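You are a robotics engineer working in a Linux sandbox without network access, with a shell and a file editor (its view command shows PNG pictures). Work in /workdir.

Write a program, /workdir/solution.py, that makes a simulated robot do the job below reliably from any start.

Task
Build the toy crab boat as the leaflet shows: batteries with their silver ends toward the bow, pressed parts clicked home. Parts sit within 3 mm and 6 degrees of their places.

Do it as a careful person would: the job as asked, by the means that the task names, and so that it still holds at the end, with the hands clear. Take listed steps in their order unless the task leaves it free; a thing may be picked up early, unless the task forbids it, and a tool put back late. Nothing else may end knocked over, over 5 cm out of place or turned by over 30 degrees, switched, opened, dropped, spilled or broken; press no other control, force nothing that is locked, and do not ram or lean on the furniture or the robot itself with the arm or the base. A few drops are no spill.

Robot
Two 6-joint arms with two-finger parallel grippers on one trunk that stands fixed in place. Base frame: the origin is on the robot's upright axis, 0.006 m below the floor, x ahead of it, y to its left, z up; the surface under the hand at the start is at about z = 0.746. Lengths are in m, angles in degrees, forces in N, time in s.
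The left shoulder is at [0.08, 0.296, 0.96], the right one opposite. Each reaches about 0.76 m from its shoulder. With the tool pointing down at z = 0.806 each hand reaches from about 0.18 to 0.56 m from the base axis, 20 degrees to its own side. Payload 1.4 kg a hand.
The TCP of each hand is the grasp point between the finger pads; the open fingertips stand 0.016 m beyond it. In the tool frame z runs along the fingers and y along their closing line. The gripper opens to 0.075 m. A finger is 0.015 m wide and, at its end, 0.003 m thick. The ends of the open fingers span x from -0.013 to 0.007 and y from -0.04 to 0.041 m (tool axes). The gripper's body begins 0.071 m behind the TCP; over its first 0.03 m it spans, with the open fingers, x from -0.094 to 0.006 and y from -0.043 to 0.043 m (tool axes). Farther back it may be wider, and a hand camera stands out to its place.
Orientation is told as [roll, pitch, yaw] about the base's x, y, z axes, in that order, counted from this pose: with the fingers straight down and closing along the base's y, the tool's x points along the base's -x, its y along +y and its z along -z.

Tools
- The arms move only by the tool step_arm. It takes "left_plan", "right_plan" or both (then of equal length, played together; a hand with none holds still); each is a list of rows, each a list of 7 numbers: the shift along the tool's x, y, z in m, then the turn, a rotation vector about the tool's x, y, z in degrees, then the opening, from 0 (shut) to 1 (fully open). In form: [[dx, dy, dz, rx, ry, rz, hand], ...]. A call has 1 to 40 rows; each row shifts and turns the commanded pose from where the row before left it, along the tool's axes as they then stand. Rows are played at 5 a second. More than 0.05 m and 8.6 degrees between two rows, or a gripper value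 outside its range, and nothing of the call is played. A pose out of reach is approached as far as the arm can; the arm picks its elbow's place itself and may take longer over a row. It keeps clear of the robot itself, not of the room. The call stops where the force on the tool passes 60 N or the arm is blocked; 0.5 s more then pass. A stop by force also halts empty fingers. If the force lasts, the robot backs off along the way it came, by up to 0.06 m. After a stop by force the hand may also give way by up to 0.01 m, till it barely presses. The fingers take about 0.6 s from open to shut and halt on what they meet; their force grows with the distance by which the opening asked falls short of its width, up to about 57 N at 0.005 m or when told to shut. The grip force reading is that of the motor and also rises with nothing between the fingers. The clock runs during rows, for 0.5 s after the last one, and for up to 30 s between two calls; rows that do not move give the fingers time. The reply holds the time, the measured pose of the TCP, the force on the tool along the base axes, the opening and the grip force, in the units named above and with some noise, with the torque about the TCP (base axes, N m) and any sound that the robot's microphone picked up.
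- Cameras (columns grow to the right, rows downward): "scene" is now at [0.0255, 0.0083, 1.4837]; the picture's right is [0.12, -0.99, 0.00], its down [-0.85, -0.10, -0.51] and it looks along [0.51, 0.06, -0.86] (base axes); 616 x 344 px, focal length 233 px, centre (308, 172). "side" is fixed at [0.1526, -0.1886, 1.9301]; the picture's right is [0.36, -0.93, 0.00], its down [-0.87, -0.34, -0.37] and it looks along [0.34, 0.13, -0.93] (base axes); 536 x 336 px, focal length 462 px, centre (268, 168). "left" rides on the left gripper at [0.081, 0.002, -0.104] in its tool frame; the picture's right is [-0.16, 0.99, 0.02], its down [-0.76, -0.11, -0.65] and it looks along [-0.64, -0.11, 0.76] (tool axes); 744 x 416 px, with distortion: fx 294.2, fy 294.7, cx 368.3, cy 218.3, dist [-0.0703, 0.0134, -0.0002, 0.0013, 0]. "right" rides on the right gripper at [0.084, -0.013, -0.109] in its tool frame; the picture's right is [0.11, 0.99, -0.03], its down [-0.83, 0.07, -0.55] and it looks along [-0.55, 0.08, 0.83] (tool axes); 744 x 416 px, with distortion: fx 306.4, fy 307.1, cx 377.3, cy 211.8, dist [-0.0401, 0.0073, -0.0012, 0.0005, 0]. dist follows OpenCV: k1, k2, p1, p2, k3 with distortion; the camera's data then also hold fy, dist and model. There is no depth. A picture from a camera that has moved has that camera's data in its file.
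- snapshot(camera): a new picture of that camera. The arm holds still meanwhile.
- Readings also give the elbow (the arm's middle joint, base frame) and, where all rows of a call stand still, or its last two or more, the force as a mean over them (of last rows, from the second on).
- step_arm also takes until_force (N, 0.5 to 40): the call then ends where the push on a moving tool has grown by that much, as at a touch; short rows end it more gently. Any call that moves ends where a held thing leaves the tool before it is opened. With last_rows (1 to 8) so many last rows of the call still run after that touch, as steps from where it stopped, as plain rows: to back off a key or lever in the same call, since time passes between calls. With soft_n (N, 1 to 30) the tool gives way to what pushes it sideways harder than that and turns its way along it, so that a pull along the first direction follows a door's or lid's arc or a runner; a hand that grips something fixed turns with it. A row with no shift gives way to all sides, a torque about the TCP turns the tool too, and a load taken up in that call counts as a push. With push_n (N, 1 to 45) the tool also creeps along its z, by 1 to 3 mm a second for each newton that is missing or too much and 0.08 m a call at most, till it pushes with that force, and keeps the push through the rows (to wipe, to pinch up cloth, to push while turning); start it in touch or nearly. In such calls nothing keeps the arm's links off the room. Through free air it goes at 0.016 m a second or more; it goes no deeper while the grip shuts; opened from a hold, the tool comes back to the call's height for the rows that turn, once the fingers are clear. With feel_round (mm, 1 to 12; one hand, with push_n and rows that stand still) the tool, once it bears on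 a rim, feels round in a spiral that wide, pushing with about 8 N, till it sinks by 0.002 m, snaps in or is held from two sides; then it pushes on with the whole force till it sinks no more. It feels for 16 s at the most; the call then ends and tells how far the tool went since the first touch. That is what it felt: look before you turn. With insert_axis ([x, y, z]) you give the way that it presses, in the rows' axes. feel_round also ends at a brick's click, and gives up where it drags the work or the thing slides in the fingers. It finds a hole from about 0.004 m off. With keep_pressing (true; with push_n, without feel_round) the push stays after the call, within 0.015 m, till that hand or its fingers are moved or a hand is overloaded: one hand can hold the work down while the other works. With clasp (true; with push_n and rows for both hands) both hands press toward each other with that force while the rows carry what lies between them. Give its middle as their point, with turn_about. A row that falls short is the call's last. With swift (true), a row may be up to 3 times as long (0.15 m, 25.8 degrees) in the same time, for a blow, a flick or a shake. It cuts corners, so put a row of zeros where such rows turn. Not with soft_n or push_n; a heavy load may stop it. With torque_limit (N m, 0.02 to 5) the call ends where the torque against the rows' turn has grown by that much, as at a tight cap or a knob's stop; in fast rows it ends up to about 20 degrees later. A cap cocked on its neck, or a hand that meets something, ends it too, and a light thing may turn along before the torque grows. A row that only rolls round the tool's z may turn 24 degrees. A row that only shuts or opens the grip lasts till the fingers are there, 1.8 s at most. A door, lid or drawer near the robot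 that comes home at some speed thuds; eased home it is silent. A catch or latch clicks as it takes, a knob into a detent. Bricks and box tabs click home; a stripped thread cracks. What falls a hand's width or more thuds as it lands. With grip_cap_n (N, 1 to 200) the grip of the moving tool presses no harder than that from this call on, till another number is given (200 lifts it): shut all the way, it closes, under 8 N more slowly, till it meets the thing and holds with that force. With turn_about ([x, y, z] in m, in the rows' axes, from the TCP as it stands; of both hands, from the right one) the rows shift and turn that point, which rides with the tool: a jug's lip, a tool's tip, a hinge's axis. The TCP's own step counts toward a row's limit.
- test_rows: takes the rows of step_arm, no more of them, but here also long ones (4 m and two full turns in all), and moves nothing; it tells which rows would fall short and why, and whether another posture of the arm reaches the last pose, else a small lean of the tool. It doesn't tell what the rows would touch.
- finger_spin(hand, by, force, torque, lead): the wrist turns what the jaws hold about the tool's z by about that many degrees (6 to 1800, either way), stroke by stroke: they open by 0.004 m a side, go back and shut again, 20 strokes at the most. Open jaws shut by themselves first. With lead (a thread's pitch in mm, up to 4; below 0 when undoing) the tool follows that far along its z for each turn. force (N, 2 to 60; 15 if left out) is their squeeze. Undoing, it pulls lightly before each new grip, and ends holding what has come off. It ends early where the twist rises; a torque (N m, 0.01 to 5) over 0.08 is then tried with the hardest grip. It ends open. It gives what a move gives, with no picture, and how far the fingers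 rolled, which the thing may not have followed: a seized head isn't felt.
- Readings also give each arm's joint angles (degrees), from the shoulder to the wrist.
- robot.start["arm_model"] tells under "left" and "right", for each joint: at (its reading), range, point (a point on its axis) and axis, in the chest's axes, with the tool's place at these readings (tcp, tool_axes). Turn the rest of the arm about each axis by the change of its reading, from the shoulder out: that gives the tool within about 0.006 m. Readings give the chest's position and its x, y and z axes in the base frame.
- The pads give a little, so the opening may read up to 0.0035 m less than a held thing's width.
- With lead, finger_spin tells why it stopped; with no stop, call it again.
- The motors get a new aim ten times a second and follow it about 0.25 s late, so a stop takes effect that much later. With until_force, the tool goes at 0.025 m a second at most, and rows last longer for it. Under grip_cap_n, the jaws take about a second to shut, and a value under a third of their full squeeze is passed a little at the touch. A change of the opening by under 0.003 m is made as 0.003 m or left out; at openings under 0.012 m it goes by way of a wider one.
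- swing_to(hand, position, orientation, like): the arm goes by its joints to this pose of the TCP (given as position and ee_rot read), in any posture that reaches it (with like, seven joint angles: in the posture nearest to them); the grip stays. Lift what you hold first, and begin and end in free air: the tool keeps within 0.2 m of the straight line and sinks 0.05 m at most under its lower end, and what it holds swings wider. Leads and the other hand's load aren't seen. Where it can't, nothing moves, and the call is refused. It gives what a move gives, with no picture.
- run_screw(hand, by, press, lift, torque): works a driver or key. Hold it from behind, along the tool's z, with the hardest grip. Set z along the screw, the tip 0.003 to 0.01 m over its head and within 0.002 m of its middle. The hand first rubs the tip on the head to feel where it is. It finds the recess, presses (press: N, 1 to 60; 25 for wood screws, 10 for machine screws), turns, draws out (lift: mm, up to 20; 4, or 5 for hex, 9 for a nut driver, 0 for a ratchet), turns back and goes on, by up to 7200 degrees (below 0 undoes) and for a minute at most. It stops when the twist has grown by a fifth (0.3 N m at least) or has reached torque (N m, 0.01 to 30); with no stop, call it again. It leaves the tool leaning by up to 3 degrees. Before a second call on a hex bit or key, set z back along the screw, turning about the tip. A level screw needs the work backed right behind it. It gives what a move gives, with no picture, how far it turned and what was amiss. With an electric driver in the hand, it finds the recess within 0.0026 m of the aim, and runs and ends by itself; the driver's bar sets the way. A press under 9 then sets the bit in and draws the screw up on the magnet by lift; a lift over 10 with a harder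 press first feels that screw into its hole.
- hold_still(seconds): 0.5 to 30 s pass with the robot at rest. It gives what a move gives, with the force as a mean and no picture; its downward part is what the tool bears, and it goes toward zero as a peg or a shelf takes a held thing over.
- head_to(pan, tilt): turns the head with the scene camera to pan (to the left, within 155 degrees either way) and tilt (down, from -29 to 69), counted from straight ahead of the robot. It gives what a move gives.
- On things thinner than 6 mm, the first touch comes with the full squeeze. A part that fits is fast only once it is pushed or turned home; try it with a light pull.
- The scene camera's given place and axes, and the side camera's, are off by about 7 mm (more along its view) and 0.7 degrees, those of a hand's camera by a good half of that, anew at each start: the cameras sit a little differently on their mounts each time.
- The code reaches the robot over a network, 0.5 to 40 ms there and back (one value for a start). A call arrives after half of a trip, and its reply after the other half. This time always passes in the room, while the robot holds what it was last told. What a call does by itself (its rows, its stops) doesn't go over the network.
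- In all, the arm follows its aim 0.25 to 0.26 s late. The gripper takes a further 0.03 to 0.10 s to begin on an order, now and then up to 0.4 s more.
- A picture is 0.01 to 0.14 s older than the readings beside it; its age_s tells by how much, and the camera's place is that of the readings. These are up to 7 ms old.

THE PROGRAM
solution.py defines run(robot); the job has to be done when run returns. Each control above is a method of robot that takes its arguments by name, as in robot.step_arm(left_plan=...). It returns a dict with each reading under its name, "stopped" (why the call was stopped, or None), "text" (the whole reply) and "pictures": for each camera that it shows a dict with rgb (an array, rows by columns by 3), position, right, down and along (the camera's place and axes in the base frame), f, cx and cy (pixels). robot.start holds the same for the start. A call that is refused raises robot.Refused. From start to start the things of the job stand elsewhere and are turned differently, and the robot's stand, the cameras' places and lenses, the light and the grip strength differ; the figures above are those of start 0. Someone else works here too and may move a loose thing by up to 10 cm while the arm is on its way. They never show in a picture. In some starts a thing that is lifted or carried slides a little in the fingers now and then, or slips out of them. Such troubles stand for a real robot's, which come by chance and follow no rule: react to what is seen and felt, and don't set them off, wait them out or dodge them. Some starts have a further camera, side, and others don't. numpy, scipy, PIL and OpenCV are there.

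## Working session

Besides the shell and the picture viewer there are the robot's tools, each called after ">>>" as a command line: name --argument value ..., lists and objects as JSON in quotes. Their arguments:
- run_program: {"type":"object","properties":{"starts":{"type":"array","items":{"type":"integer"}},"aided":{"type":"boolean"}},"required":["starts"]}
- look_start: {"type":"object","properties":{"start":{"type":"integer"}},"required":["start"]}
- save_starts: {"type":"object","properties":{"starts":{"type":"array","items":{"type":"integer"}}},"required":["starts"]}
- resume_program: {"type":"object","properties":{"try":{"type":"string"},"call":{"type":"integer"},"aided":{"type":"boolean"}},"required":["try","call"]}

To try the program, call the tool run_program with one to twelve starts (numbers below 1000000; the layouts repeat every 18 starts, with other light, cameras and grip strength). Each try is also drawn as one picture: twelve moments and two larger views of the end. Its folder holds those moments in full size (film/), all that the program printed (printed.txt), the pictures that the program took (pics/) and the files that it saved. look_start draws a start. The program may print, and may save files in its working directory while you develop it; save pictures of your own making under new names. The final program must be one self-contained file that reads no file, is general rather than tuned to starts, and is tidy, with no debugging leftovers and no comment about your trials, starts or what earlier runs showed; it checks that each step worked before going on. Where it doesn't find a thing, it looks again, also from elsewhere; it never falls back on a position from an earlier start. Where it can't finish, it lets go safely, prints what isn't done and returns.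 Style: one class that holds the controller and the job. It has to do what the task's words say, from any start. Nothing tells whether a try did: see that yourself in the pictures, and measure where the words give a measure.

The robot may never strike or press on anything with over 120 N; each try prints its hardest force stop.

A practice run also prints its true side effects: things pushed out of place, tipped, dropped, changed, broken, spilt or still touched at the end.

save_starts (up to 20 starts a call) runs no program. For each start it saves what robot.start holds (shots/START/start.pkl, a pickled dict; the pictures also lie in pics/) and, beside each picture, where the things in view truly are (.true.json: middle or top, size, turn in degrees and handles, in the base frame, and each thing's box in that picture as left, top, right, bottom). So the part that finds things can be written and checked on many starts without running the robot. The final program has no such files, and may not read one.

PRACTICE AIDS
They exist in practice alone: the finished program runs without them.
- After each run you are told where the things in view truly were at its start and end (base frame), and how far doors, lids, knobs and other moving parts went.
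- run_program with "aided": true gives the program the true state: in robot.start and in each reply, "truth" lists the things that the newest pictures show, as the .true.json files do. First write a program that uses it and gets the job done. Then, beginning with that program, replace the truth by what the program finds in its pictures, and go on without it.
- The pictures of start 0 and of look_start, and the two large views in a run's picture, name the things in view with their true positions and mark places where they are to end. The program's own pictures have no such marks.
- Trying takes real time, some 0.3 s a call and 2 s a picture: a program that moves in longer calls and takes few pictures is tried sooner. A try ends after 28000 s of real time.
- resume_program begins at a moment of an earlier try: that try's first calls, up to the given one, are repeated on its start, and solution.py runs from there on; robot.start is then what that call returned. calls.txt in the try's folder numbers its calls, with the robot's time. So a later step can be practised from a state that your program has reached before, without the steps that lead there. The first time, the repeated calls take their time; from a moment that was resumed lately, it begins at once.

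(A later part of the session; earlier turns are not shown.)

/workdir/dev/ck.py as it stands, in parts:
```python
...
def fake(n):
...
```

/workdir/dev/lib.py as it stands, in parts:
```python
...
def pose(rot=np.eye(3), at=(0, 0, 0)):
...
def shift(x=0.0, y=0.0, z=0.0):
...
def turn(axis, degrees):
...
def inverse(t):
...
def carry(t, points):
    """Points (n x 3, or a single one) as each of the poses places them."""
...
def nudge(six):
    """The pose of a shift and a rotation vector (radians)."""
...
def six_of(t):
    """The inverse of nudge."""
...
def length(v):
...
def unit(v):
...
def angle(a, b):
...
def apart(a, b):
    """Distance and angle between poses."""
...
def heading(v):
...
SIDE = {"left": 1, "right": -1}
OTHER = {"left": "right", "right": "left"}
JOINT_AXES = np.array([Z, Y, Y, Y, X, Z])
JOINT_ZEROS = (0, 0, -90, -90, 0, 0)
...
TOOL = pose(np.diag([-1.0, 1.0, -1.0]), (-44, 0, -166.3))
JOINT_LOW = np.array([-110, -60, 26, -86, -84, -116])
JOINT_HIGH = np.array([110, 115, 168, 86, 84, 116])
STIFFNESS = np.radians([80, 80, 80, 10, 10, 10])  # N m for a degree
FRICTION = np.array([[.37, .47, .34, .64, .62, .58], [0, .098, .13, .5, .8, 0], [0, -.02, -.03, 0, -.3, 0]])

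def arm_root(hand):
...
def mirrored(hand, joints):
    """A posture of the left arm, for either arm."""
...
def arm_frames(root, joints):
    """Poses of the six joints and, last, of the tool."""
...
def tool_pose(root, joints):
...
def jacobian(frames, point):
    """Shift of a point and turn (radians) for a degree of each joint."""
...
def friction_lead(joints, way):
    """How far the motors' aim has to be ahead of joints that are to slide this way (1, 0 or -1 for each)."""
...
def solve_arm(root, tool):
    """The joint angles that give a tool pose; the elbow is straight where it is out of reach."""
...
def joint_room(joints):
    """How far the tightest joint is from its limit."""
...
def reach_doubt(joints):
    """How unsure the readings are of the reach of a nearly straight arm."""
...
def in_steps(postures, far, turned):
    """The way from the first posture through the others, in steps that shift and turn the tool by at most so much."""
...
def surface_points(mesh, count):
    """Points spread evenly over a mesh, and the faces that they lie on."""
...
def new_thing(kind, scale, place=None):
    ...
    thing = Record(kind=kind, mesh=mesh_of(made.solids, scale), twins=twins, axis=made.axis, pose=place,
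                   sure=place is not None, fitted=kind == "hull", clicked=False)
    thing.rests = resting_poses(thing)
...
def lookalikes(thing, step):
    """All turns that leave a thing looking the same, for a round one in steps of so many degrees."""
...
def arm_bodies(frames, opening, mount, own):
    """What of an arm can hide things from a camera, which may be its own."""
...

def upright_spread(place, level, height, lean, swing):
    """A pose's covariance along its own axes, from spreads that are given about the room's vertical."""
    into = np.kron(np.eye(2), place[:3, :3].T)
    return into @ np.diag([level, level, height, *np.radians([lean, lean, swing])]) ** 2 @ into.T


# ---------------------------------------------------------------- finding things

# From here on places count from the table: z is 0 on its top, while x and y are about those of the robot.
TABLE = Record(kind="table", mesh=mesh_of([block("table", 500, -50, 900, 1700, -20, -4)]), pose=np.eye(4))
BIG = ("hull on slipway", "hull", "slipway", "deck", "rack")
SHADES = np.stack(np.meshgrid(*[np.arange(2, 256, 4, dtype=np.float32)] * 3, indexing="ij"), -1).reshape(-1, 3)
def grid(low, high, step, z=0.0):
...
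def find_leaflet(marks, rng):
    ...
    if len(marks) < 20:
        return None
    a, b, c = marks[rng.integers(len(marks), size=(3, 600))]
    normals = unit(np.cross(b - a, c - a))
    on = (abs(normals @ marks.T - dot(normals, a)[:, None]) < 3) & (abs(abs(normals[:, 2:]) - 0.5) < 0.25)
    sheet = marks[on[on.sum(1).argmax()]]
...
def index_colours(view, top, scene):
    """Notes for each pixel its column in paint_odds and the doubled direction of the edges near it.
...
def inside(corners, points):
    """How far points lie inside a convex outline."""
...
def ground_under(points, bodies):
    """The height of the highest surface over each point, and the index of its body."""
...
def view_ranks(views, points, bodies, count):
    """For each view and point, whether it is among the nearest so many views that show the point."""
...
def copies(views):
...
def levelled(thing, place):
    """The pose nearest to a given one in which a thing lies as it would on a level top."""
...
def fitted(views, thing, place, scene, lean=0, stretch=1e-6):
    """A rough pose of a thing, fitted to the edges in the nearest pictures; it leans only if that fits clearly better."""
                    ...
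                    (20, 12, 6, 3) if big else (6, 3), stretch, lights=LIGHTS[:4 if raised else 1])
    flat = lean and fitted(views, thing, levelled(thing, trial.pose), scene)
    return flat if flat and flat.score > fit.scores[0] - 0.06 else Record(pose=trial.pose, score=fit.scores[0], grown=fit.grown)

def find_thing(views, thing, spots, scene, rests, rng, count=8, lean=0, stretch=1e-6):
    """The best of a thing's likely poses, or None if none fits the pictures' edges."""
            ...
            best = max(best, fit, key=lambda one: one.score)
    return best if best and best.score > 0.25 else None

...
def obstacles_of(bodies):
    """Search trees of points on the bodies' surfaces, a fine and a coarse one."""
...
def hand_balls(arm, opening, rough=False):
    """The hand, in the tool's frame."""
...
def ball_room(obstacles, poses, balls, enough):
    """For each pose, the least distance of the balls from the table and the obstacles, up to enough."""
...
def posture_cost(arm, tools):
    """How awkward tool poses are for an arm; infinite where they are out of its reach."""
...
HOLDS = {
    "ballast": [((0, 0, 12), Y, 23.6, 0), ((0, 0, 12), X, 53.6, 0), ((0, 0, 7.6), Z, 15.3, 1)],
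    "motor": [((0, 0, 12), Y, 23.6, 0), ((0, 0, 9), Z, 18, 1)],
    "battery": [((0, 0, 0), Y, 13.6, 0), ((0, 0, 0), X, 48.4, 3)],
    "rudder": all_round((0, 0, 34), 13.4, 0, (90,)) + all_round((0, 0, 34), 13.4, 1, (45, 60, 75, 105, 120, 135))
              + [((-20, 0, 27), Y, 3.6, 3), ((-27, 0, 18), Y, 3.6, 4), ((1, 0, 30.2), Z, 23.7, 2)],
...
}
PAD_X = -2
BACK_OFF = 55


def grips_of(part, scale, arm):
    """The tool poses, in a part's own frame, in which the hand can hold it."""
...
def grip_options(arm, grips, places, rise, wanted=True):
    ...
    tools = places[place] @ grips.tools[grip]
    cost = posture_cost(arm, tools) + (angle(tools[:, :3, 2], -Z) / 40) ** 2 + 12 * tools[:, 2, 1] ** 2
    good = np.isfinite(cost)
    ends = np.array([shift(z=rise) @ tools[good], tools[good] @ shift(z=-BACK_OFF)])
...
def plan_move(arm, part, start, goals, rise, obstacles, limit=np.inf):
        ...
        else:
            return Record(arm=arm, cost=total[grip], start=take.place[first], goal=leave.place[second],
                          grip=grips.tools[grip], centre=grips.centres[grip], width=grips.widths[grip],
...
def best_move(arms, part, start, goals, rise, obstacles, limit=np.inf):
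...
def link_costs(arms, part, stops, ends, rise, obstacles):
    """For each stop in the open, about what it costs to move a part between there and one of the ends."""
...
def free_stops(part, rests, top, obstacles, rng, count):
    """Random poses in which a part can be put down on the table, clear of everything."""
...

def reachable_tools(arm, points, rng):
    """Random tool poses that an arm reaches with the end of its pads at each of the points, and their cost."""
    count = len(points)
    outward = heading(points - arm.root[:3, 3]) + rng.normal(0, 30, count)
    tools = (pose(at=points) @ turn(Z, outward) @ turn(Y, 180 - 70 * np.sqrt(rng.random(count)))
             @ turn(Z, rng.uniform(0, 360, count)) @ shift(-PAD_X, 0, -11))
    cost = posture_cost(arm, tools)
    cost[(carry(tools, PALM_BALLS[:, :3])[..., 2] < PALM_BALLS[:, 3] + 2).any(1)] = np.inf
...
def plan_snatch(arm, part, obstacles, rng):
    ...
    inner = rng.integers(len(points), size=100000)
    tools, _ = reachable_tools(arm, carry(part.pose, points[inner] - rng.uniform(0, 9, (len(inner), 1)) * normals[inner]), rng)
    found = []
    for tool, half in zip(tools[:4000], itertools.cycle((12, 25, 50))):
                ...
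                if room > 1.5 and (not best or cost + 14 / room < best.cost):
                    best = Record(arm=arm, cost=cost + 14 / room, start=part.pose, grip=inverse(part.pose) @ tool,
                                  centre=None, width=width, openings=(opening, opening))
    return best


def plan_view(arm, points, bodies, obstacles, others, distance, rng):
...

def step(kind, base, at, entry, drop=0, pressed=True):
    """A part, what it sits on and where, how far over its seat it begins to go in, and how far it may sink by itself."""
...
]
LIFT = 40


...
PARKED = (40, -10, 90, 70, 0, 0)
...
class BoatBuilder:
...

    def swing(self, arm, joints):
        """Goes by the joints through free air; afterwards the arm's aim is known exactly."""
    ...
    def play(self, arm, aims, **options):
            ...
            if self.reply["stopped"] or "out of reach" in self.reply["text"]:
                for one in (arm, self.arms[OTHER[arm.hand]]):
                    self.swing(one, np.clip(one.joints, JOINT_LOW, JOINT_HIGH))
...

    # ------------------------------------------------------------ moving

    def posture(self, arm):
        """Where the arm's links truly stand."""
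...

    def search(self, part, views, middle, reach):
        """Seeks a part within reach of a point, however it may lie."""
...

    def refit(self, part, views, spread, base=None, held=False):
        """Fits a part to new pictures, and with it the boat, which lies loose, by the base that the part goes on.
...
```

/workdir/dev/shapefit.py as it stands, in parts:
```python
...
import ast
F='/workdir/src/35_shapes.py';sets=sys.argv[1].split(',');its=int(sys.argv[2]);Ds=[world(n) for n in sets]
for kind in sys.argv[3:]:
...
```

View /workdir/dev/v.png

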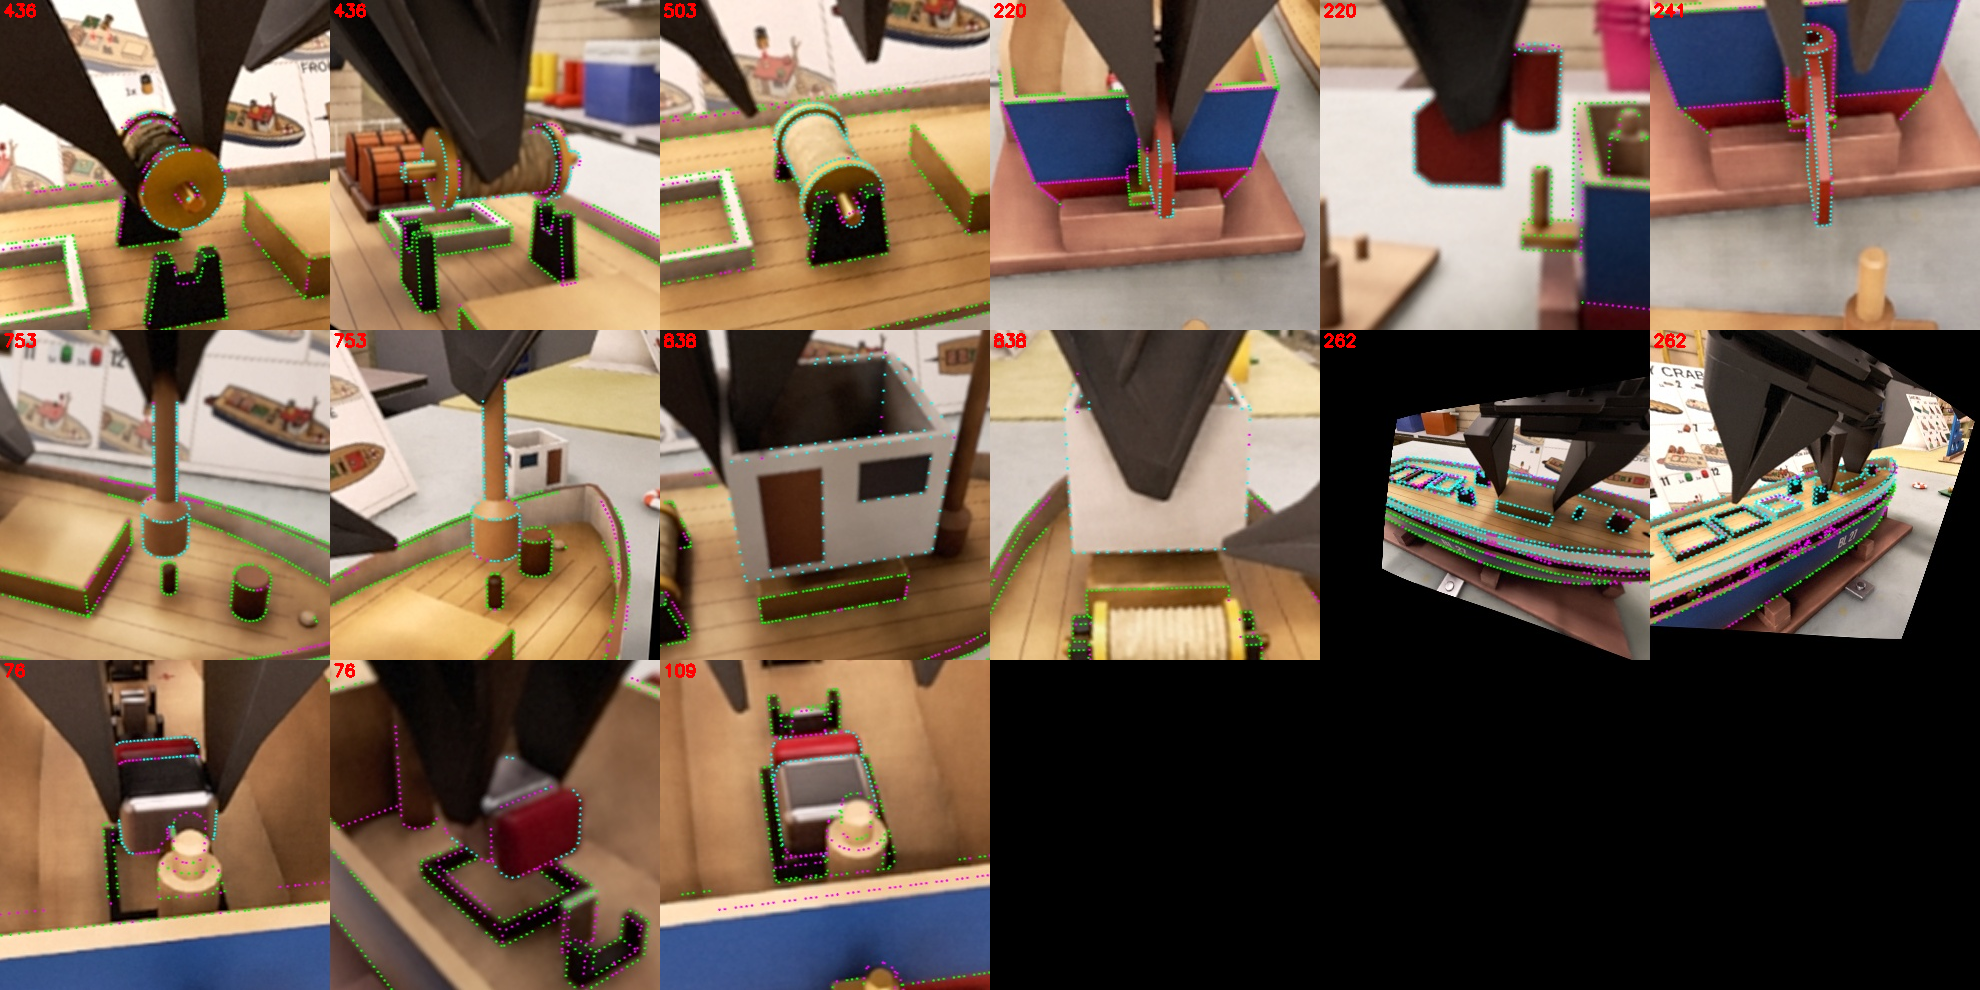

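```bash
cd /workdir; python3 - <<'EOF'
import sys;sys.path.insert(0,'/workdir/dev')
from sub import sub
sub('src/40_edges.py',('def upright_spread',None),'''def upright_spread(place, level, height, lean, swing):
    """A pose's covariance along its own axes, from spreads that are given about the room's vertical."""
    into = np.kron(np.eye(2), place[:3, :3].T)
    return into @ np.diag([level, level, height, *np.radians([lean, lean, swing])]) ** 2 @ into.T


def swivel_spread(mesh, point, axis, degrees):
    """The covariance of a thing's pose that comes of its turning about one of its own lines."""
    twist = np.radians(degrees) * np.r_[np.cross(axis, mesh.middle - point), axis]
    return np.outer(twist, twist)
''')
sub('src/45_find.py',
'''    flat = lean and fitted(views, thing, levelled(thing, trial.pose), scene)
    return flat if flat and flat.score > fit.scores[0] - 0.06 else Record(pose=trial.pose, score=fit.scores[0], grown=fit.grown)''',
'''    score = fit.scores[0] * all(apart(body.pose, trial.pose)[0] > 10 for body in scene if body.kind == thing.kind)
    flat = lean and fitted(views, thing, levelled(thing, trial.pose), scene)
    return flat if flat and flat.score > score - 0.06 else Record(pose=trial.pose, score=score, grown=fit.grown)''',
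'best.score > 0.25 else None','best.score > 0.33 else None')
sub('src/50_plan.py',
'PAD_X = -2\n','PAD_X = -2\nFINGERTIP = np.array([PAD_X, 0, 15.5])\n',
('            return Record(arm=arm, cost=total[grip]','    return None\n\n\ndef best_move'),'''            twin = inverse(start) @ take.place[first]
            return Record(arm=arm, cost=total[grip], goal=leave.place[second] @ inverse(twin), hold=grips.tools[grip],
                          grip=twin @ grips.tools[grip], centre=carry(twin, grips.centres[grip]), width=grips.widths[grip],
                          openings=(take.opening[first], leave.opening[second]))
''',
('def reachable_tools','    cost = posture_cost(arm, tools)\n    cost[(carry'),'''def reachable_tools(arm, points, rng):
    """Random tool poses that an arm reaches with its fingertips at each of the points, and their cost."""
    count = len(points)
    outward = heading(points - arm.root[:3, 3]) + rng.normal(0, 30, count)
    tools = (pose(at=points) @ turn(Z, outward) @ turn(Y, 180 - 70 * np.sqrt(rng.random(count)))
             @ turn(Z, rng.uniform(0, 360, count)) @ pose(at=-FINGERTIP))
''',
'''    tools, _ = reachable_tools(arm, carry(part.pose, points[inner] - rng.uniform(0, 9, (len(inner), 1)) * normals[inner]), rng)
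''','''    inner = carry(part.pose, points[inner] - rng.uniform(0, 9, (len(inner), 1)) * normals[inner])
    tools = reachable_tools(arm, inner, rng)[0] @ shift(z=4.5)
''',
'''Record(arm=arm, cost=cost + 14 / room, start=part.pose, grip=inverse(part.pose) @ tool,
                                  centre=None, width=width, openings=(opening, opening))
    return best
''','''Record(arm=arm, cost=cost + 14 / room, grip=inverse(part.pose) @ tool, centre=None, width=width,
                                  openings=(opening, opening))
    return best


def best_touch(arm, part, tools, costs, strokes, obstacles):
    """The best of the poses in which the shut fingers can come down on a part and then make a stroke."""
    best, balls = None, hand_balls(arm, 0)
    for number in np.argsort(costs)[:min(np.isfinite(costs).sum(), 1500)]:
        if best and costs[number] + 2 > best.cost:
            break
        stroke = strokes[number]
        way = pose(at=[BACK_OFF * Z, 20 * Z, 0 * Z, stroke / 3, stroke * 2 / 3, stroke, stroke + LIFT * Z]) @ tools[number]
        room = ball_room(obstacles, way, balls, 7).min()
        cost = costs[number] + 14 / max(room, 1)
        if room > 1.5 and np.isfinite(posture_cost(arm, way)).all() and (not best or cost < best.cost):
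            best = Record(arm=arm, cost=cost, grip=inverse(part.pose) @ tools[number], stroke=stroke, openings=(0, 0))
    return best


def plan_tamp(arm, part, point, obstacles, rng):
    """A pose in which the shut fingers can press down on a point of a part; they lie across a round one."""
    tools, costs = reachable_tools(arm, np.tile(carry(part.pose, point) + 4 * Z, (6000, 1)), rng)
    costs += (angle(tools[:, :3, 2], -Z) / 10) ** 2
    if part.axis is not None:
        costs += 20 * (tools[:, :3, 0] @ part.pose[:3, :3] @ part.axis) ** 2
    return best_touch(arm, part, tools, costs, np.zeros((len(tools), 3)), obstacles)


def plan_rake(arm, part, top, obstacles, rng):
    """A stroke of the shut fingers that slides a part to where it is easier to take."""
    middle, skin = carry(part.pose, part.mesh.middle), carry(part.pose, surface_points(part.mesh, 2000)[0])

    def trouble(points):
        reach = length((points - arm.root[:3, 3])[..., :2])
        crowd = obstacles[1].query(points + 50 * Z)[0]
        return sum(np.maximum(excess, 0) for excess in (reach - 540, 240 - reach, (70 - crowd) / 2, 60 - inside(top, points)))

    ways, upper = turn(Z, np.arange(0, 360, 10))[:, :3, 0], skin[skin[:, 2] > skin[:, 2].min() + 5][::10]
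    strokes = ways[:, None] * np.arange(0, 71, 5)[:, None]
    room = obstacles[0].query(upper + strokes[:, :, None], distance_upper_bound=9)[0].min(2)
    gains = (trouble(middle) - trouble(middle + strokes) + length(strokes) / 10) * np.cumprod(room > min(room[0, 0] - 1, 8), 1)
    strokes, gains = strokes[np.arange(len(ways)), gains.argmax(1)], gains.max(1)
    tools, costs = reachable_tools(arm, skin[rng.integers(len(skin), size=150000)] + rng.normal(0, 4, (150000, 3)), rng)
    tools, costs, balls = tools[:12000], costs[:12000], hand_balls(arm, 0)
    balls = balls[balls[:, 2] > -25]
    centres = carry(tools, balls[:, :3])
    far, nearest = cKDTree(skin).query(centres, distance_upper_bound=10)
    first = np.arange(len(tools)), (far - balls[:, 3]).argmin(1)
    gap, touched = (far - balls[:, 3])[first], skin[nearest[first] % len(skin)]
    behind = unit(touched - centres[first]) @ ways.T
    aside = np.cross(touched - middle, Z) @ ways.T
    costs = costs[:, None] / 4 + 10 * (1 - behind) + (aside / 3) ** 2 - gains / 6
    costs[(behind < -0.1) | (gains < 8) | (abs(gap - 1.5) > 1)[:, None]] = np.inf
    under = ball_room(obstacles_of([part]), shift(z=6) @ tools, balls, 2) < 0.5
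    return best_touch(arm, part, tools, np.where(under, np.inf, costs.min(1)), strokes[costs.argmin(1)], obstacles)


def cheapest(moves):
    return min(filter(None, moves), key=lambda move: move.cost, default=None)
''',
('def step(kind','LIFT = 40'),'''def new_step(kind, base, at, entry, drop=0, press=()):
    """A part, what it sits on and where, how far over its seat it begins to go in, how far it may sink by itself,
    and where on it to press, if it has to click."""
    return Record(kind=kind, base=base, at=np.array(at), entry=entry, drop=drop, press=np.array(press))


STEPS = [
    new_step("ballast", "hull", (58.0, 0, 25.5), 5, drop=2),
    new_step("motor", "hull", (-122.2, 0, 25.5), 5, press=[(1, 0, 17.4)]),
    new_step("battery", "hull", (-66.2, 0, 36), 11.4, press=[(0, 0, 6.8)]),
    new_step("battery", "hull", (-6.1, 0, 36), 11.4, press=[(0, 0, 6.8)]),
    new_step("rudder", "hull", (-190.5, 0, 22.8), 18.3),
    new_step("deck", "hull", (0, 0, 69.4), 7.6, press=[(4, 0, 4.2), (-136, 0, 4.2), (60, 0, 17.3)]),
    new_step("creel", "deck", (-96.2, 0, 4.2), 5.4, drop=1),
    new_step("creel", "deck", (-136.3, 0, 4.2), 5.4, drop=1),
    new_step("drum", "deck", (-13.1, 0, 19.5), 14),
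    new_step("hatch", "deck", (-54.1, 0, 5.3), 5.7),
    new_step("ring", "deck", (124.2, 0, 4.2), 15, drop=4),
    new_step("mast", "deck", (94.1, 0, 4.2), 12),
    new_step("wheelhouse", "deck", (46.1, 0, 4.2), 13),
    new_step("roof", "wheelhouse", (0, 0, 35.3), 6.5),
    new_step("red light", "roof", (20.1, 18, 10.2), 8.3),
    new_step("green light", "roof", (20.1, -18, 10.2), 8.3),
    new_step("stack", "roof", (-16.1, 0, 10.2), 12),
]
''','LIFT = 40\n','','BACK_OFF = 55\n','BACK_OFF = 55\nLIFT = 40\n')
sub('src/60_control.py',
('    def swing(self','    # ------------------------------------------------------------ moving'),'''    def call(self, control, **arguments):
        """Tells whether the robot took the call."""
        try:
            self.read(getattr(self.robot, control)(**arguments))
        except self.robot.Refused:
            return False
        return True

    def swing(self, arm, joints):
        """Goes by the joints through free air; afterwards the arm's aim is known exactly."""
        tool = tool_pose(arm_root(arm.hand), joints)
        angles = Rotation.from_matrix(tool[:3, :3] @ TOOL[:3, :3]).as_euler("xyz", degrees=True)
        taken = self.call("swing_to", hand=arm.hand, position=(tool[:3, 3] / 1000).tolist(), orientation=angles.tolist())
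        arm.aim = np.array(joints, float) if taken else arm.joints

    def play(self, arm, aims, **options):
        """Gives the motors one aim after the other; tells whether all were played. A stop loses the aims of both arms."""
        aims = in_steps(np.vstack([arm.aim, aims]), 45, 8)
        for first in range(0, len(aims), 40):
            chunk = np.vstack([arm.aim, aims[first:first + 40]])
            tools = tool_pose(arm_root(arm.hand), chunk)
            steps = six_of(inverse(tools[:-1]) @ tools[1:])
            rows = np.c_[steps[:, :3] / 1000, np.degrees(steps[:, 3:]), np.full(len(steps), arm.asked / FULL_OPENING)]
            if not self.call("step_arm", **{arm.hand + "_plan": rows.tolist()}, **options):
                return False
            arm.aim = chunk[-1]
            if self.reply["stopped"] or "out of reach" in self.reply["text"]:
                for one in (arm, self.other(arm)):
                    self.swing(one, np.clip(one.joints, JOINT_LOW, JOINT_HIGH))
                return False
        return True

''',
'    def posture(self, arm):','''    def other(self, arm):
        return next(one for one in self.arms.values() if one is not arm)

    def posture(self, arm):''',
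'self.arms[OTHER[arm.hand]]','self.other(arm)')
sub('src/10_arm.py','OTHER = {"left": "right", "right": "left"}\n','')
sub('src/62_look.py','self.arms[OTHER[arm.hand]]','self.other(arm)',
('    def search(self','    def refit('),'''    def spots_round(self, part, middle, reach, spacing):
        """Places within reach of a point on which a part could lie."""
        spots = grid(middle - reach, middle + reach, spacing).reshape(-1, 3)
        spots = spots[inside(self.top, spots) > 0]
        spots[:, 2], owners = ground_under(spots, self.others(part))
        return spots[np.array([thing.kind != "leaflet" for thing in self.others(part)] + [True])[owners]]

    def search(self, part, views, middle, reach):
        """Seeks a part within reach of a point, however it may lie."""
        scene, spots = self.others(part), self.spots_round(part, middle, reach, 12 if part.kind in BIG else 4)
        for view in views:
            index_colours(view, self.top, scene)
        found = []
        for rests, count, lean in ((part.rests[:2], 8, 0), (part.rests, 20, 10)):
            if not found or found[0].score < 0.52:
                found += filter(None, [find_thing(views, part, spots, scene, rests, self.rng, count, lean)])
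        return max(found, key=lambda one: one.score, default=None)

    def inspect(self, part, place):
        """Takes two close looks at a place where a part may lie, and fits the part to them."""
        part.pose = place
        views = self.look_at(carry(place, surface_points(part.mesh, 24)[0]), part, 2, 120 + part.mesh.radius)
        found = fitted(views, part, place, self.others(part), 4)
        if found.score < 0.55:
            rival = self.search(part, views, carry(place, part.mesh.middle), 14)
            found = rival if rival and rival.score > found.score + 0.08 else found
        mistakable = part.kind == "ballast" or carry(found.pose, part.mesh.corners)[:, 2].min() > 3
        part.pose, part.sure = found.pose, found.score > (0.45 if mistakable else 0.36)
        return views

    def locate(self, part):
        """Looks where a part should be, then round that place, and at last all over the table."""
        place, views = part.pose, []
        middle = self.named("hull").pose[:3, 3] + 100 * X if place is None else carry(place, part.mesh.middle)
        if place is not None:
            views = self.inspect(part, place)
        cells = grid((300, -600), (750, 650), 200).reshape(-1, 3)
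        for cell, reach in [(middle, 50), (middle, 140)] + [(cell, 120) for cell in cells[length(cells - middle).argsort()]]:
            spots = self.spots_round(part, cell, reach, reach / 6) + 6 * Z
            if part.sure or len(spots) < 20:
                continue
            part.pose, views = place, views[-4:]
            for _ in range(1 if reach < 100 else 3):
                unseen = ~view_ranks(views[-2:], spots, self.others(part), 2).any(0) if views else []
                views = self.look_at(spots[unseen] if np.sum(unseen) > 8 else spots, part, 1, 130 + reach / 2, views)
            found = self.search(part, views, cell, reach)
            views += self.inspect(part, found.pose) if found else []
        part.pose = part.pose if part.sure else place
        return part.sure

''')
EOF
cat > src/64_handle.py <<'EOF'
    # ------------------------------------------------------------ taking and leaving parts

    def set_fingers(self, arm, opening, **options):
        arm.asked = opening
        self.play(arm, [arm.aim] * 4, **options)

    def holding(self, arm):
        """Whether the hand still has its part; keeps the part's pose up to date."""
        part = arm.held
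        if part:
            part.pose = self.tool(arm) @ arm.grasp
            if arm.opening < min(0.3 * arm.width, 2.5):
                lowest = carry(part.pose, part.mesh.corners)[:, 2].min()
                part.pose = shift(z=ground_under(part.pose[None, :3, 3], self.others(part))[0][0] - lowest) @ part.pose
                part.sure, arm.held = False, None
        return bool(arm.held)

    def let_go(self, arm, opening):
        """Opens the hand and draws it back along its fingers."""
        self.holding(arm)
        self.set_fingers(arm, min(max(opening, arm.opening + 5), FULL_OPENING))
        arm.held = None
        self.slide(arm, shift(z=2) @ self.tool(arm) @ shift(z=-BACK_OFF))

    def sight(self, arm, part):
        """Fits a part to a picture of the hand that is about to touch it; gives its pose as that arm reckons it."""
        view = self.look(arm)
        reckoned = view.pose
        score = self.refit(part, [view], upright_spread(part.pose, 2, 0.7, 0.7, 4)).scores[0]
        return reckoned @ inverse(view.pose) @ part.pose, score

    def approach(self, part, move, side):
        """Takes the hand to its place at a part from one side; gives the part's pose in the hand, or None."""
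        arm, start, pad = move.arm, part.pose, shift(PAD_X, 0, 10)
        self.park(self.other(arm))
        arm.asked = move.openings[0]
        if not self.travel(arm, solve_arm(arm.root, pose(at=BACK_OFF * side) @ start @ move.grip)):
            return None
        reckoned, score = self.sight(arm, part)
        far, turned = apart(part.pose @ move.grip, start @ move.grip)
        if score < 0.27 or far > 8 or turned > 12:
            part.pose, part.sure = start, False
            return None
        for back, loose in ((16, 2.5), (0, 1), (0, 1)):
            if not back and reach_doubt(arm.joints) > 1:
                reckoned = self.sight(arm, part)[0]
            tool = pose(at=back * side) @ reckoned @ move.grip
            if apart(tool, self.tool(arm))[0] > 4:
                self.slide(arm, tool)
            self.settle(arm, tool @ pad, pad, np.diag([1, 1, 1, 40, 40, 40]) / loose, 5)
        return inverse(self.tool(arm)) @ reckoned

    def pick(self, part, move):
        """Takes a part as planned and lifts it; tells whether the hand has it."""
        arm, grasp = move.arm, self.approach(part, move, -(part.pose @ move.grip)[:3, 2])
        if grasp is None:
            return False
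        self.set_fingers(arm, 0, grip_cap_n=40)
        if move.centre is not None:
            line, centre = grasp[:3, :3] @ move.grip[:3, 1], carry(grasp, move.centre)
            grasp = pose(at=centre * (1, 0, 1)) @ nudge([0, 0, 0, *np.cross(line, Y)]) @ pose(at=-centre) @ grasp
        arm.held, arm.grasp, arm.width = part, grasp, move.width
        if self.holding(arm) and (move.centre is None or -4.5 < arm.opening - move.width < 2.5):
            self.slide(arm, shift(z=LIFT) @ self.tool(arm))
            if self.holding(arm):
                return True
        part.sure = False
        self.let_go(arm, move.openings[0])
        return False

    def see_grasp(self, arm, views, base=None):
        """Sees how the held part lies in the hand, whose own picture is the first; tells whether the part showed.

        A part that has slid between the pads is sought along them."""
        part, into, pad = arm.held, np.kron(np.eye(2), arm.grasp[:3, :3].T), shift(PAD_X, 0, 9)
        spread = (into @ np.diag([2, 0.5, 2, *np.radians([1.2, 1, 1.2])]) ** 2 @ into.T + swivel_spread(part.mesh, 0 * Z, Z, 3)
                  + swivel_spread(part.mesh, (inverse(arm.grasp) @ pad)[:3, 3], arm.grasp[1, :3], 4))
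        movers, tried = views + self.scene(), []
        before = [one.pose for one in movers]
        for slid in nudge(self.rng.normal(size=(30, 6)) * (4, 0, 4, 0, 0.2, 0) * np.linspace(0, 1.5, 30)[:, None] ** 0.3):
            for one, place in zip(movers, before):
                one.pose = place
            part.pose = self.tool(arm) @ pad @ slid @ inverse(pad) @ arm.grasp
            score = self.refit(part, views, spread, base, True).scores[0]
            tried.append((score - 0.06 * bool(tried), [one.pose for one in movers]))
            if tried[-1][0] > (0.45 if len(tried) > 1 else 0.33):
                break
        score, places = max(tried, key=lambda one: one[0])
        for one, place in zip(movers, places):
            one.pose = place
        arm.grasp = arm.mount @ inverse(views[0].pose) @ part.pose
        return score > 0.2

    def push(self, arm, point, forces, aim=None):
        """Leans on a point that the hand touches with one force after the other, on top of an aim."""
        levers = np.degrees(jacobian(arm_frames(arm.root, self.posture(arm)), point)[:3]) / 1000
        aims = (arm.joints if aim is None else aim) + np.array(forces) @ levers / STIFFNESS
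        allowed = apart(tool_pose(arm.root, aims), tool_pose(arm.root, arm.joints))[0] < MOST_LEAD
        return self.play(arm, np.clip([arm.aim, *aims[allowed]], JOINT_LOW - 3, JOINT_HIGH + 3))

    def set_down(self, arm, goal):
        """Puts the held part on the table."""
        part = arm.held
        if self.travel(arm, solve_arm(arm.root, shift(z=LIFT) @ goal @ inverse(arm.grasp))) and self.holding(arm):
            planned = goal @ inverse(arm.grasp)
            self.see_grasp(arm, [self.look(arm)])
            if apart(planned @ arm.grasp, goal)[1] > 8:
                goal = shift(z=-carry(planned @ arm.grasp, part.mesh.corners)[:, 2].min()) @ planned @ arm.grasp
            self.slide(arm, shift(z=5) @ goal @ inverse(arm.grasp))
            self.settle(arm, shift(z=5) @ goal, arm.grasp, np.diag([.2, .2, .4, 50, 50, 10]), 4)
            self.slide(arm, shift(z=-2) @ goal @ inverse(arm.grasp), 4)
            self.push(arm, goal[:3, 3], [0 * Z])
            if self.holding(arm):
                self.let_go(arm, arm.width + 16)
                part.pose = levelled(part, part.pose)

    def rake(self, part, move):
        """Slides a part over the table with the shut fingers."""
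        arm = move.arm
        if self.approach(part, move, Z) is not None:
            self.slide(arm, pose(at=move.stroke - 3 * Z) @ self.tool(arm), 4)
            self.slide(arm, shift(z=LIFT) @ self.tool(arm))
            part.pose, part.sure = pose(at=0.9 * move.stroke) @ part.pose, False

    # ------------------------------------------------------------ putting parts in

    def line_up(self, arm, step):
        """Sees the held part and its seat with both cameras; gives the seat as this arm reckons it, or None."""
        views = [self.look(arm), self.look(self.other(arm))]
        reckoned = views[0].pose
        if not (self.holding(arm) and self.see_grasp(arm, views, self.named(step.base))):
            return None
        return reckoned @ inverse(views[0].pose) @ self.seat_of(arm.held, step)

    def shoulder_arc(self, arm, point, rise):
        """The turn of the shoulder that raises a point by so much: its degrees and its pose."""
        frames = arm_frames(arm.root, self.posture(arm))
        degrees = rise / jacobian(frames, point)[2, 1]
        return degrees, frames[1] @ turn(Y, degrees) @ inverse(frames[1])

    def hover(self, arm, mouth, loose):
        """Settles the held part where the shoulder alone will take it down into its seat's mouth."""
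        over = self.shoulder_arc(arm, mouth[:3, 3], 5)[1] @ mouth
        drift = (over - mouth)[:2, 3] / 5
        swing = max(arm.held.mesh.radius * (arm.held.kind != "mast"), 15) / 0.5
        allowed = np.diag([1 / 0.4, 1 / 0.4, 1 / 2.5, max(swing / 3, 30), max(swing / 3, 30), swing]) / loose
        allowed[:2, 2] = -drift * allowed[0, 0]
        return self.settle(arm, over, arm.grasp, allowed)

    def height_over(self, arm, seat):
        return (self.tool(arm) @ arm.grasp - seat)[2, 3]

    def bow(self, arm, point, rise):
        """Raises or lowers a point by the shoulder alone, so that the other joints stay stuck where they are."""
        shoulder, degrees = np.eye(6)[1], self.shoulder_arc(arm, point, rise)[0]
        lead = friction_lead(arm.joints, np.sign(degrees))[1]
        start = arm.aim * (1 - shoulder) + arm.joints * shoulder
        self.play(arm, start + np.outer(lead + degrees * np.array([0, .25, .5, .75, 1, 1]), shoulder))

    def insert(self, arm, step, seat):
        """Lowers the held part from over its seat; tells whether it went in."""
        entry, point = step.entry * self.scale, seat[:3, 3]
        self.bow(arm, point, entry - 4 - self.height_over(arm, seat))
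        if self.height_over(arm, seat) > entry - 2:
            self.push(arm, point, np.outer([1, 2, 2], -Z), arm.aim)
        if step.drop + 2 < self.height_over(arm, seat) < entry - 1.5:
            self.slide(arm, shift(z=step.drop - self.height_over(arm, seat)) @ self.tool(arm), 3)
        return self.height_over(arm, seat) < entry - 1.5

    def press_home(self, arm, forces):
        """Presses down harder and harder, leaning a little the hand's way; tells whether something clicked."""
        frames = arm_frames(arm.root, self.posture(arm))
        point = carry(frames[6], FINGERTIP)
        lean = unit(point - frames[3, :3, 3]) * (1, 1, 0)
        way, before, aim, last = lean * min(1, 0.18 / length(lean)) - Z, self.clicks, arm.aim, 0
        for force in forces:
            if self.clicks == before:
                if not self.push(arm, point, np.outer([*np.linspace(last, force, 4)[1:], force], way), aim):
                    return self.clicks > before
                last = force
        self.push(arm, point, np.outer(np.linspace(last, 0, 5)[1:], way), aim)
        return self.clicks > before

    def watch(self, arm, goal, entry):
        """Takes the other hand's camera to where it sees the held part go to its goal."""
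        part, watcher, tool = arm.held, self.other(arm), goal @ inverse(arm.grasp)
        worker = [arm_bodies(arm_frames(arm.root, solve_arm(arm.root, place)), arm.opening, arm.mount, False)
                  for place in (shift(z=entry) @ tool, tool, tool @ shift(z=-BACK_OFF))]
        points = carry(shift(z=[0, entry + 5]) @ goal, surface_points(part.mesh, 40)[0]).reshape(-1, 3)
        watcher.asked = 0
        plan = plan_view(watcher, points, self.others(part) + worker[0], obstacles_of(sum(worker, self.scene() + [self.trunk])),
                         [(tool @ arm.mount)[:3, 3]], 130 + 80 * (part.kind in BIG), self.rng)
        if plan.posture is not None:
            self.travel(watcher, plan.posture)

    def seat(self, part, step, move):
        """Takes the held part to its seat, with the other hand's camera watching, and puts it in."""
        arm, entry, goal = move.arm, step.entry * self.scale, shift(z=-step.drop) @ move.goal
        if not (self.travel(arm, solve_arm(arm.root, shift(z=entry + 25) @ move.goal @ move.grip)) and self.holding(arm)):
            return
        self.slide(arm, shift(z=entry + 14) @ goal @ inverse(arm.grasp))
        if not self.holding(arm):
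            return
        self.watch(arm, goal, entry)
        before, obstacles = self.clicks, obstacles_of(self.others(part))
        for attempt in range(6):
            for loose in (2, 1, 1, 1)[attempt > 0:]:
                seat, was = self.line_up(arm, step), self.tool(arm)
                if seat is None or not self.fits_in(arm, shift(z=step.drop + np.array([2, entry])) @ seat, obstacles):
                    return
                self.hover(arm, shift(*self.rng.normal(0, 0.12 * attempt, 2), entry - 0.5) @ seat, loose)
                if not self.holding(arm):
                    return
                if loose == 1 and apart(was, self.tool(arm))[0] * reach_doubt(arm.joints) < 4:
                    break
            if self.insert(arm, step, seat) or attempt == 5:
                break
            self.bow(arm, seat[:3, 3], 5)
        eyes = [arm, self.other(arm)]
        if len(step.press) and self.clicks == before:
            self.park(eyes.pop())
            self.press_home(arm, (3, 7, 12, 18))
        elif self.height_over(arm, seat) > step.drop + 1:
            self.press_home(arm, (3,))
        part.clicked = len(step.press) > 0 and self.clicks > before
        self.push(arm, seat[:3, 3], [-Z])
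        self.let_go(arm, move.openings[1])
        self.check_seat(part, step, [self.look(one) for one in eyes])

    def fits_in(self, arm, places, obstacles):
        """Whether the hand reaches, and has room, with its part in all of these places."""
        tools = places @ inverse(arm.grasp)
        return (joint_room(solve_arm(arm.root, tools) - arm.faults[0]).min() > -3
                and ball_room(obstacles, tools, hand_balls(arm, arm.opening), 1).min() > -1)

    def tamp(self, part, step):
        """Presses a part that lies in its seat with the shut fingers, till it clicks."""
        for point in self.scale * step.press:
            point = carry(inverse(part.pose) @ self.goal_of(step), point)
            obstacles = obstacles_of(self.scene() + [self.trunk])
            move = cheapest(plan_tamp(arm, part, point, obstacles, self.rng) for arm in self.arms.values())
            if move and self.approach(part, move, Z) is not None:
                self.bow(move.arm, carry(part.pose, point), -5)
                part.clicked = self.press_home(move.arm, (4, 10, 17, 25, 33, 40, 47))
                self.slide(move.arm, shift(z=BACK_OFF) @ self.tool(move.arm))
                self.check_seat(part, step, [self.look(move.arm)])
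                if part.clicked:
                    return

    def check_seat(self, part, step, views):
        """Sees how a part lies at its seat; it counts as seated unless another pose fits the pictures clearly better."""
        seat, fits = inverse(self.goal_of(step)) @ self.seat_of(part, step), []
        swivels = part.kind in ("mast", "rudder")
        snug, loose = (0.5, 0.4, 0.5, 1), (2, 3, 6, 6)
        for doubt, spread, swing in [(0, snug, 0), (0.07, loose, 0)] + [(0.02, snug, -12), (0.02, snug, 12)] * swivels:
            part.pose = self.goal_of(step) @ seat @ turn(Z, swing)
            spread = upright_spread(part.pose, *spread) + swivel_spread(part.mesh, 0 * Z, Z, 8 * swivels)
            fit = self.refit(part, copies(views), spread, self.named(step.base))
            fits.append((fit.scores[0] - doubt, inverse(self.goal_of(step)) @ part.pose))
        score, place = max(fits, key=lambda fit: fit[0])
        part.pose, part.sure = self.goal_of(step) @ (seat if part.clicked else place), score > 0.3 or part.clicked
EOF
cat > src/66_job.py <<'EOF'
    # ------------------------------------------------------------ choosing moves

    def named(self, kind):
        return next(thing for thing in self.things if thing.kind == kind)

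    def goal_of(self, step):
        """Where a step's part sits in the boat."""
        base = self.named(step.base)
        place = base.pose if base.fitted else self.goal_of(next(one for one in STEPS if one.kind == step.base))
        return place @ pose(at=self.scale * step.at)

    def seat_of(self, part, step):
        """Of the poses that look like the goal, the one nearest to the part's."""
        seats = self.goal_of(step) @ lookalikes(part, 1)
        return seats[apart(seats, part.pose)[1].argmin()]

    def seated(self, part, step):
        middle = pose(at=part.mesh.middle)
        far, turned = apart(part.pose @ middle, self.seat_of(part, step) @ middle)
        return far < 2.2 and turned < 4

    def errand(self, part, step):
        """What the planning of a part's way to its seat needs."""
        part.grips = part.grips or grips_of(part, self.scale, self.arms["left"])
        return Record(part=part, goals=shift(z=step.drop) @ self.goal_of(step) @ lookalikes(part, 10), rise=step.entry + 25,
                      obstacles=obstacles_of(self.others(part) + [self.trunk]))

    def plan_direct(self, errand, start):
        return best_move(self.arms.values(), errand.part, start, errand.goals, errand.rise, errand.obstacles)

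    def onward_costs(self, errand, stops):
        """About what it costs to go on to the seat from each stop."""
        costs = link_costs(self.arms.values(), errand.part, stops, errand.goals, errand.rise, errand.obstacles)
        return np.minimum(costs, 100 + length(stops[:, :2, 3] - (380, 0)) / 20)

    def plan_stop(self, errand, limit=np.inf):
        """A move to a free place on the table from which the part can go on, if it costs less than limit."""
        arms, part, obstacles = self.arms.values(), errand.part, errand.obstacles
        starts = part.pose @ lookalikes(part, 10)
        lying = angle(starts[:, None, 2, :3], part.rests[:, 2, :3]).min(0).argmin()
        stops = free_stops(part, part.rests[sorted({0, lying})], self.top, obstacles, self.rng, 200)
        onward = self.onward_costs(errand, stops)
        total, best = onward + link_costs(arms, part, stops, starts, LIFT, obstacles), None
        for number in np.argsort(total)[:8]:
            first = total[number] < limit and best_move(arms, part, part.pose, stops[number] @ lookalikes(part, 10), LIFT, obstacles)
            if first:
                second = self.plan_direct(errand, first.goal)
                cost = first.cost + (second.cost if second else max(onward[number], 100))
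                if cost < limit:
                    best, limit = first, cost
        return best

    def free_stop(self, errand, arm, start, grip):
        """A free place on the table where an arm can leave a part, lying as at start, that it holds by this grip."""
        part = errand.part
        middle = carry(start, part.mesh.middle)
        rest = shift(-middle[0], -middle[1], -carry(start, part.mesh.corners)[:, 2].min()) @ start
        stops = free_stops(part, rest[None], self.top, errand.obstacles, self.rng, 1500)
        tools = stops @ grip
        cost = posture_cost(arm, np.array([tools, shift(z=LIFT) @ tools, tools @ shift(z=-BACK_OFF)])).max(0)
        cost[ball_room(errand.obstacles, shift(z=8) @ tools, hand_balls(arm, 60, True), 6) < 2] = np.inf
        kept = np.flatnonzero(np.isfinite(cost))[:150]
        return stops[kept[(cost[kept] + self.onward_costs(errand, stops[kept])).argmin()]] if len(kept) else None

    def plan_fetch(self, errand):
        """A move by a rough grip to a free place on the table."""
        move = cheapest(plan_snatch(arm, errand.part, errand.obstacles, self.rng) for arm in self.arms.values())
        if move:
            move.goal = self.free_stop(errand, move.arm, errand.part.pose, move.grip)
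        return move if move and move.goal is not None else None

    # ------------------------------------------------------------ the job

    def advance(self, part, step, may_seat=True):
        """Makes the best next move with a part: to its seat, to a handier place, or a stroke; tells whether there was one."""
        errand, start = self.errand(part, step), part.pose
        move = direct = may_seat and self.plan_direct(errand, start)
        if not direct or direct.cost > 18:
            move = self.plan_stop(errand, 1.15 * direct.cost if direct else np.inf) or direct or self.plan_fetch(errand)
        if not move:
            move = cheapest(plan_rake(arm, part, self.top, errand.obstacles, self.rng) for arm in self.arms.values())
            if move:
                self.rake(part, move)
            return bool(move)
        arm = move.arm
        if self.pick(part, move):
            self.seat(part, step, move) if move is direct else self.set_down(arm, move.goal)
        for _ in range(3):
            if self.holding(arm):
                stop = self.free_stop(errand, arm, start @ move.grip @ arm.grasp, inverse(arm.grasp))
                self.set_down(arm, start if stop is None else stop)
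                part.sure = False
        if move.centre is None:
            part.sure = False
        else:
            far, turned = apart(part.grips.tools, move.hold)
            part.grips.costs += 1.5 * (far < 12) * (turned < 20)
        return not arm.held

    def fetch(self, part):
        """Brings a part to a handier place ahead of its turn."""
        step = next(step for step in STEPS if step.kind == part.kind)
        return (part.sure or self.locate(part)) and self.advance(part, step, False) and (part.sure or self.locate(part))

    def loose_parts(self):
        return [thing for thing in self.scene() if thing.kind in HOLDS and thing.kind not in BIG and not thing.fitted]

    def make_room(self, part):
        """Takes away the nearest loose part that may be in the way of another; tells whether it did."""
        near = sorted(self.loose_parts(), key=lambda thing: apart(thing.pose, part.pose)[0])
        return any(self.fetch(thing) for thing in near if 0 < apart(thing.pose, part.pose)[0] < 130 + part.mesh.radius)

    def gather(self):
        """Fetches the parts that would lie out of reach behind the finished boat."""
        boat = [new_thing(step.kind, self.scale, self.goal_of(step)) for step in STEPS]
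        keel = carry(self.named("hull").pose, np.outer(np.linspace(-180, 180, 19), X))
        for _ in range(3):
            for part in sorted(self.loose_parts(), key=lambda thing: -length(thing.pose[:3, 3] - keel[9])):
                shoulder = min((arm.root for arm in self.arms.values()), key=lambda root: apart(root, part.pose)[0])
                line = np.linspace(part.pose[:2, 3], shoulder[:2, 3], 30)[3:]
                if length(line[:, None] - keel[:, :2]).min() < 90:
                    part.grips = part.grips or grips_of(part, self.scale, self.arms["left"])
                    obstacles = obstacles_of(self.others(part) + boat)
                    if not best_move(self.arms.values(), part, part.pose, part.pose[None], LIFT, obstacles, 24):
                        self.fetch(part)

    def fit_part(self, part, step):
        """Does one step of the leaflet; whatever goes wrong, it looks and goes on from what it sees."""
        tamped = stuck = 0
        for _ in range(16):
            if not (part.sure or self.locate(part)):
                return False
            if self.seated(part, step) and not part.clicked and len(step.press) and tamped < 3:
                self.tamp(part, step)
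                tamped += 1
            part.fitted = part.sure and self.seated(part, step) and (part.clicked or not len(step.press) or tamped == 3)
            if part.fitted or stuck == 3 or any(arm.held for arm in self.arms.values()):
                break
            if part.sure and not self.advance(part, step):
                if stuck:
                    self.make_room(part)
                part.sure, stuck = False, stuck + 1
        return part.fitted
EOF
python3 - <<'EOF'
import sys;sys.path.insert(0,'/workdir/dev')
from sub import sub
sub('src/35_shapes.py','clicked=False)','clicked=False, grips=None)')
sub('src/10_arm.py','FRICTION = np','MOST_LEAD = 240  # an arm that falls farther short of its aim is stopped as blocked\nFRICTION = np')
EOF
python3 build.py
cat > dev/dry.py <<'EOF'
# kinematic dry run of the job logic
from ck import *
import lib
B=BoatBuilder;out=[]
B.posture=lambda s,a:np.array(a.joints,float)
def glide(s,a,postures,pace=40,**k):
    a.joints=a.aim=np.array(postures[-1]);a.opening=a.opening if a.held else a.asked;return True
B.glide=glide
def settle(s,a,t,o,*x): a.joints=a.aim=solve_arm(a.root,t@inverse(o));return 0
B.settle=settle;B.push=lambda *a:True;B.bow=lambda *a:None;B.look=lambda s,a:Record(pose=s.tool(a)@a.mount);B.sight=lambda s,a,p:(p.pose,1);B.see_grasp=lambda s,a,*x:s.holding(a)
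def fingers(s,a,o,**k): a.asked=o;a.opening=s.w if k else o
B.set_fingers=fingers
def insert(s,a,st,seat): settle(s,a,shift(z=st.drop)@seat,a.grasp);s.clicks+=1;return True
B.insert=insert
def check(s,p,st,v): p.pose=s.seat_of(p,st);p.sure=True
B.check_seat=check
def locate(s,p):
    v=s.look_at(carry(p.pose,surface_points(p.mesh,24)[0]),p,2,120+p.mesh.radius);len(v)<2 and out.append('V%d'%len(v));p.sure=True;return True
B.locate=locate
def wrap(n,f):
    g=getattr(B,n)
    def h(s,*a,**k): f(s,None,*a);r=g(s,*a,**k);f(s,[r],*a);return r
    setattr(B,n,h)
def pk(s,r,p,m):
    s.w=m.width
    if not r: out.append('%s%s%.0f%s'%('' if p.kind==s.cur else p.kind[:4]+'.',m.arm.hand[0],m.cost,'S'*(m.centre is None)))
wrap('pick',pk);wrap('rake',lambda s,r,p,m:r or out.append('RAKE(%s %s c%.0f t%.0f %s)'%(p.kind[:4],m.arm.hand[0],m.cost,angle((p.pose@m.grip)[:3,2],-Z),m.stroke[:2].round())))
wrap('travel',lambda s,r,a,g:r and not r[0] and out.append('NOWAY(%s%s)'%(a.hand[0],'h'*bool(a.held))))
wrap('fits_in',lambda s,r,*a:r and not r[0] and out.append('NOFIT'))
wrap('watch',lambda s,r,a,*x:r and abs(s.other(a).joints-mirrored(s.other(a).hand,PARKED)).max()<1 and out.append('NOWATCH'))
for n in sys.argv[1:]:
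    b=fake(n);out.clear();t0=time.time()
    for st in STEPS:
        b.cur=st.kind
        if st.kind=='deck': out.append('|G:');b.gather()
        p=next(t for t in b.things if t.kind==st.kind and not t.fitted);k=len(out);out.append('|'+st.kind[:4]+':');t=time.time()
        if not b.fit_part(p,st):
            out.append('FAILED');p.pose=b.goal_of(st);p.fitted=True
            for a in b.arms.values(): a.held=None
        if len(out)==k+2 and int(out[-1][1:])<20: del out[k:]
    print(n,' '.join(out).replace(': ',':'),'t%.0f'%(time.time()-t0),flush=True)
EOF
cd dev; (timeout 570 python3 dry.py 5 9 11 17 > /tmp/o1 2>&1 & timeout 570 python3 dry.py 10 12 13 3 > /tmp/o2 2>&1; wait; cat /tmp/o1 /tmp/o2 | cut -c1-700)
```

```text
5 |ball:drum.l17 FAILED |moto:l22 |batt:l10S l19 |batt:l26 r18 r13 |G:gree.r4S whee.r12 |cree:l20 |red :r13 r18 |gree:r13 r18 t354
10 |ball:l12 r13 |moto:l9 r17 |batt:RAKE(batt l c-1 t39 [-48.  27.]) l19 l16 |batt:l31 |rudd:l7 l14 |G:|cree:l8 r12 |red :r14 l19 t290
```

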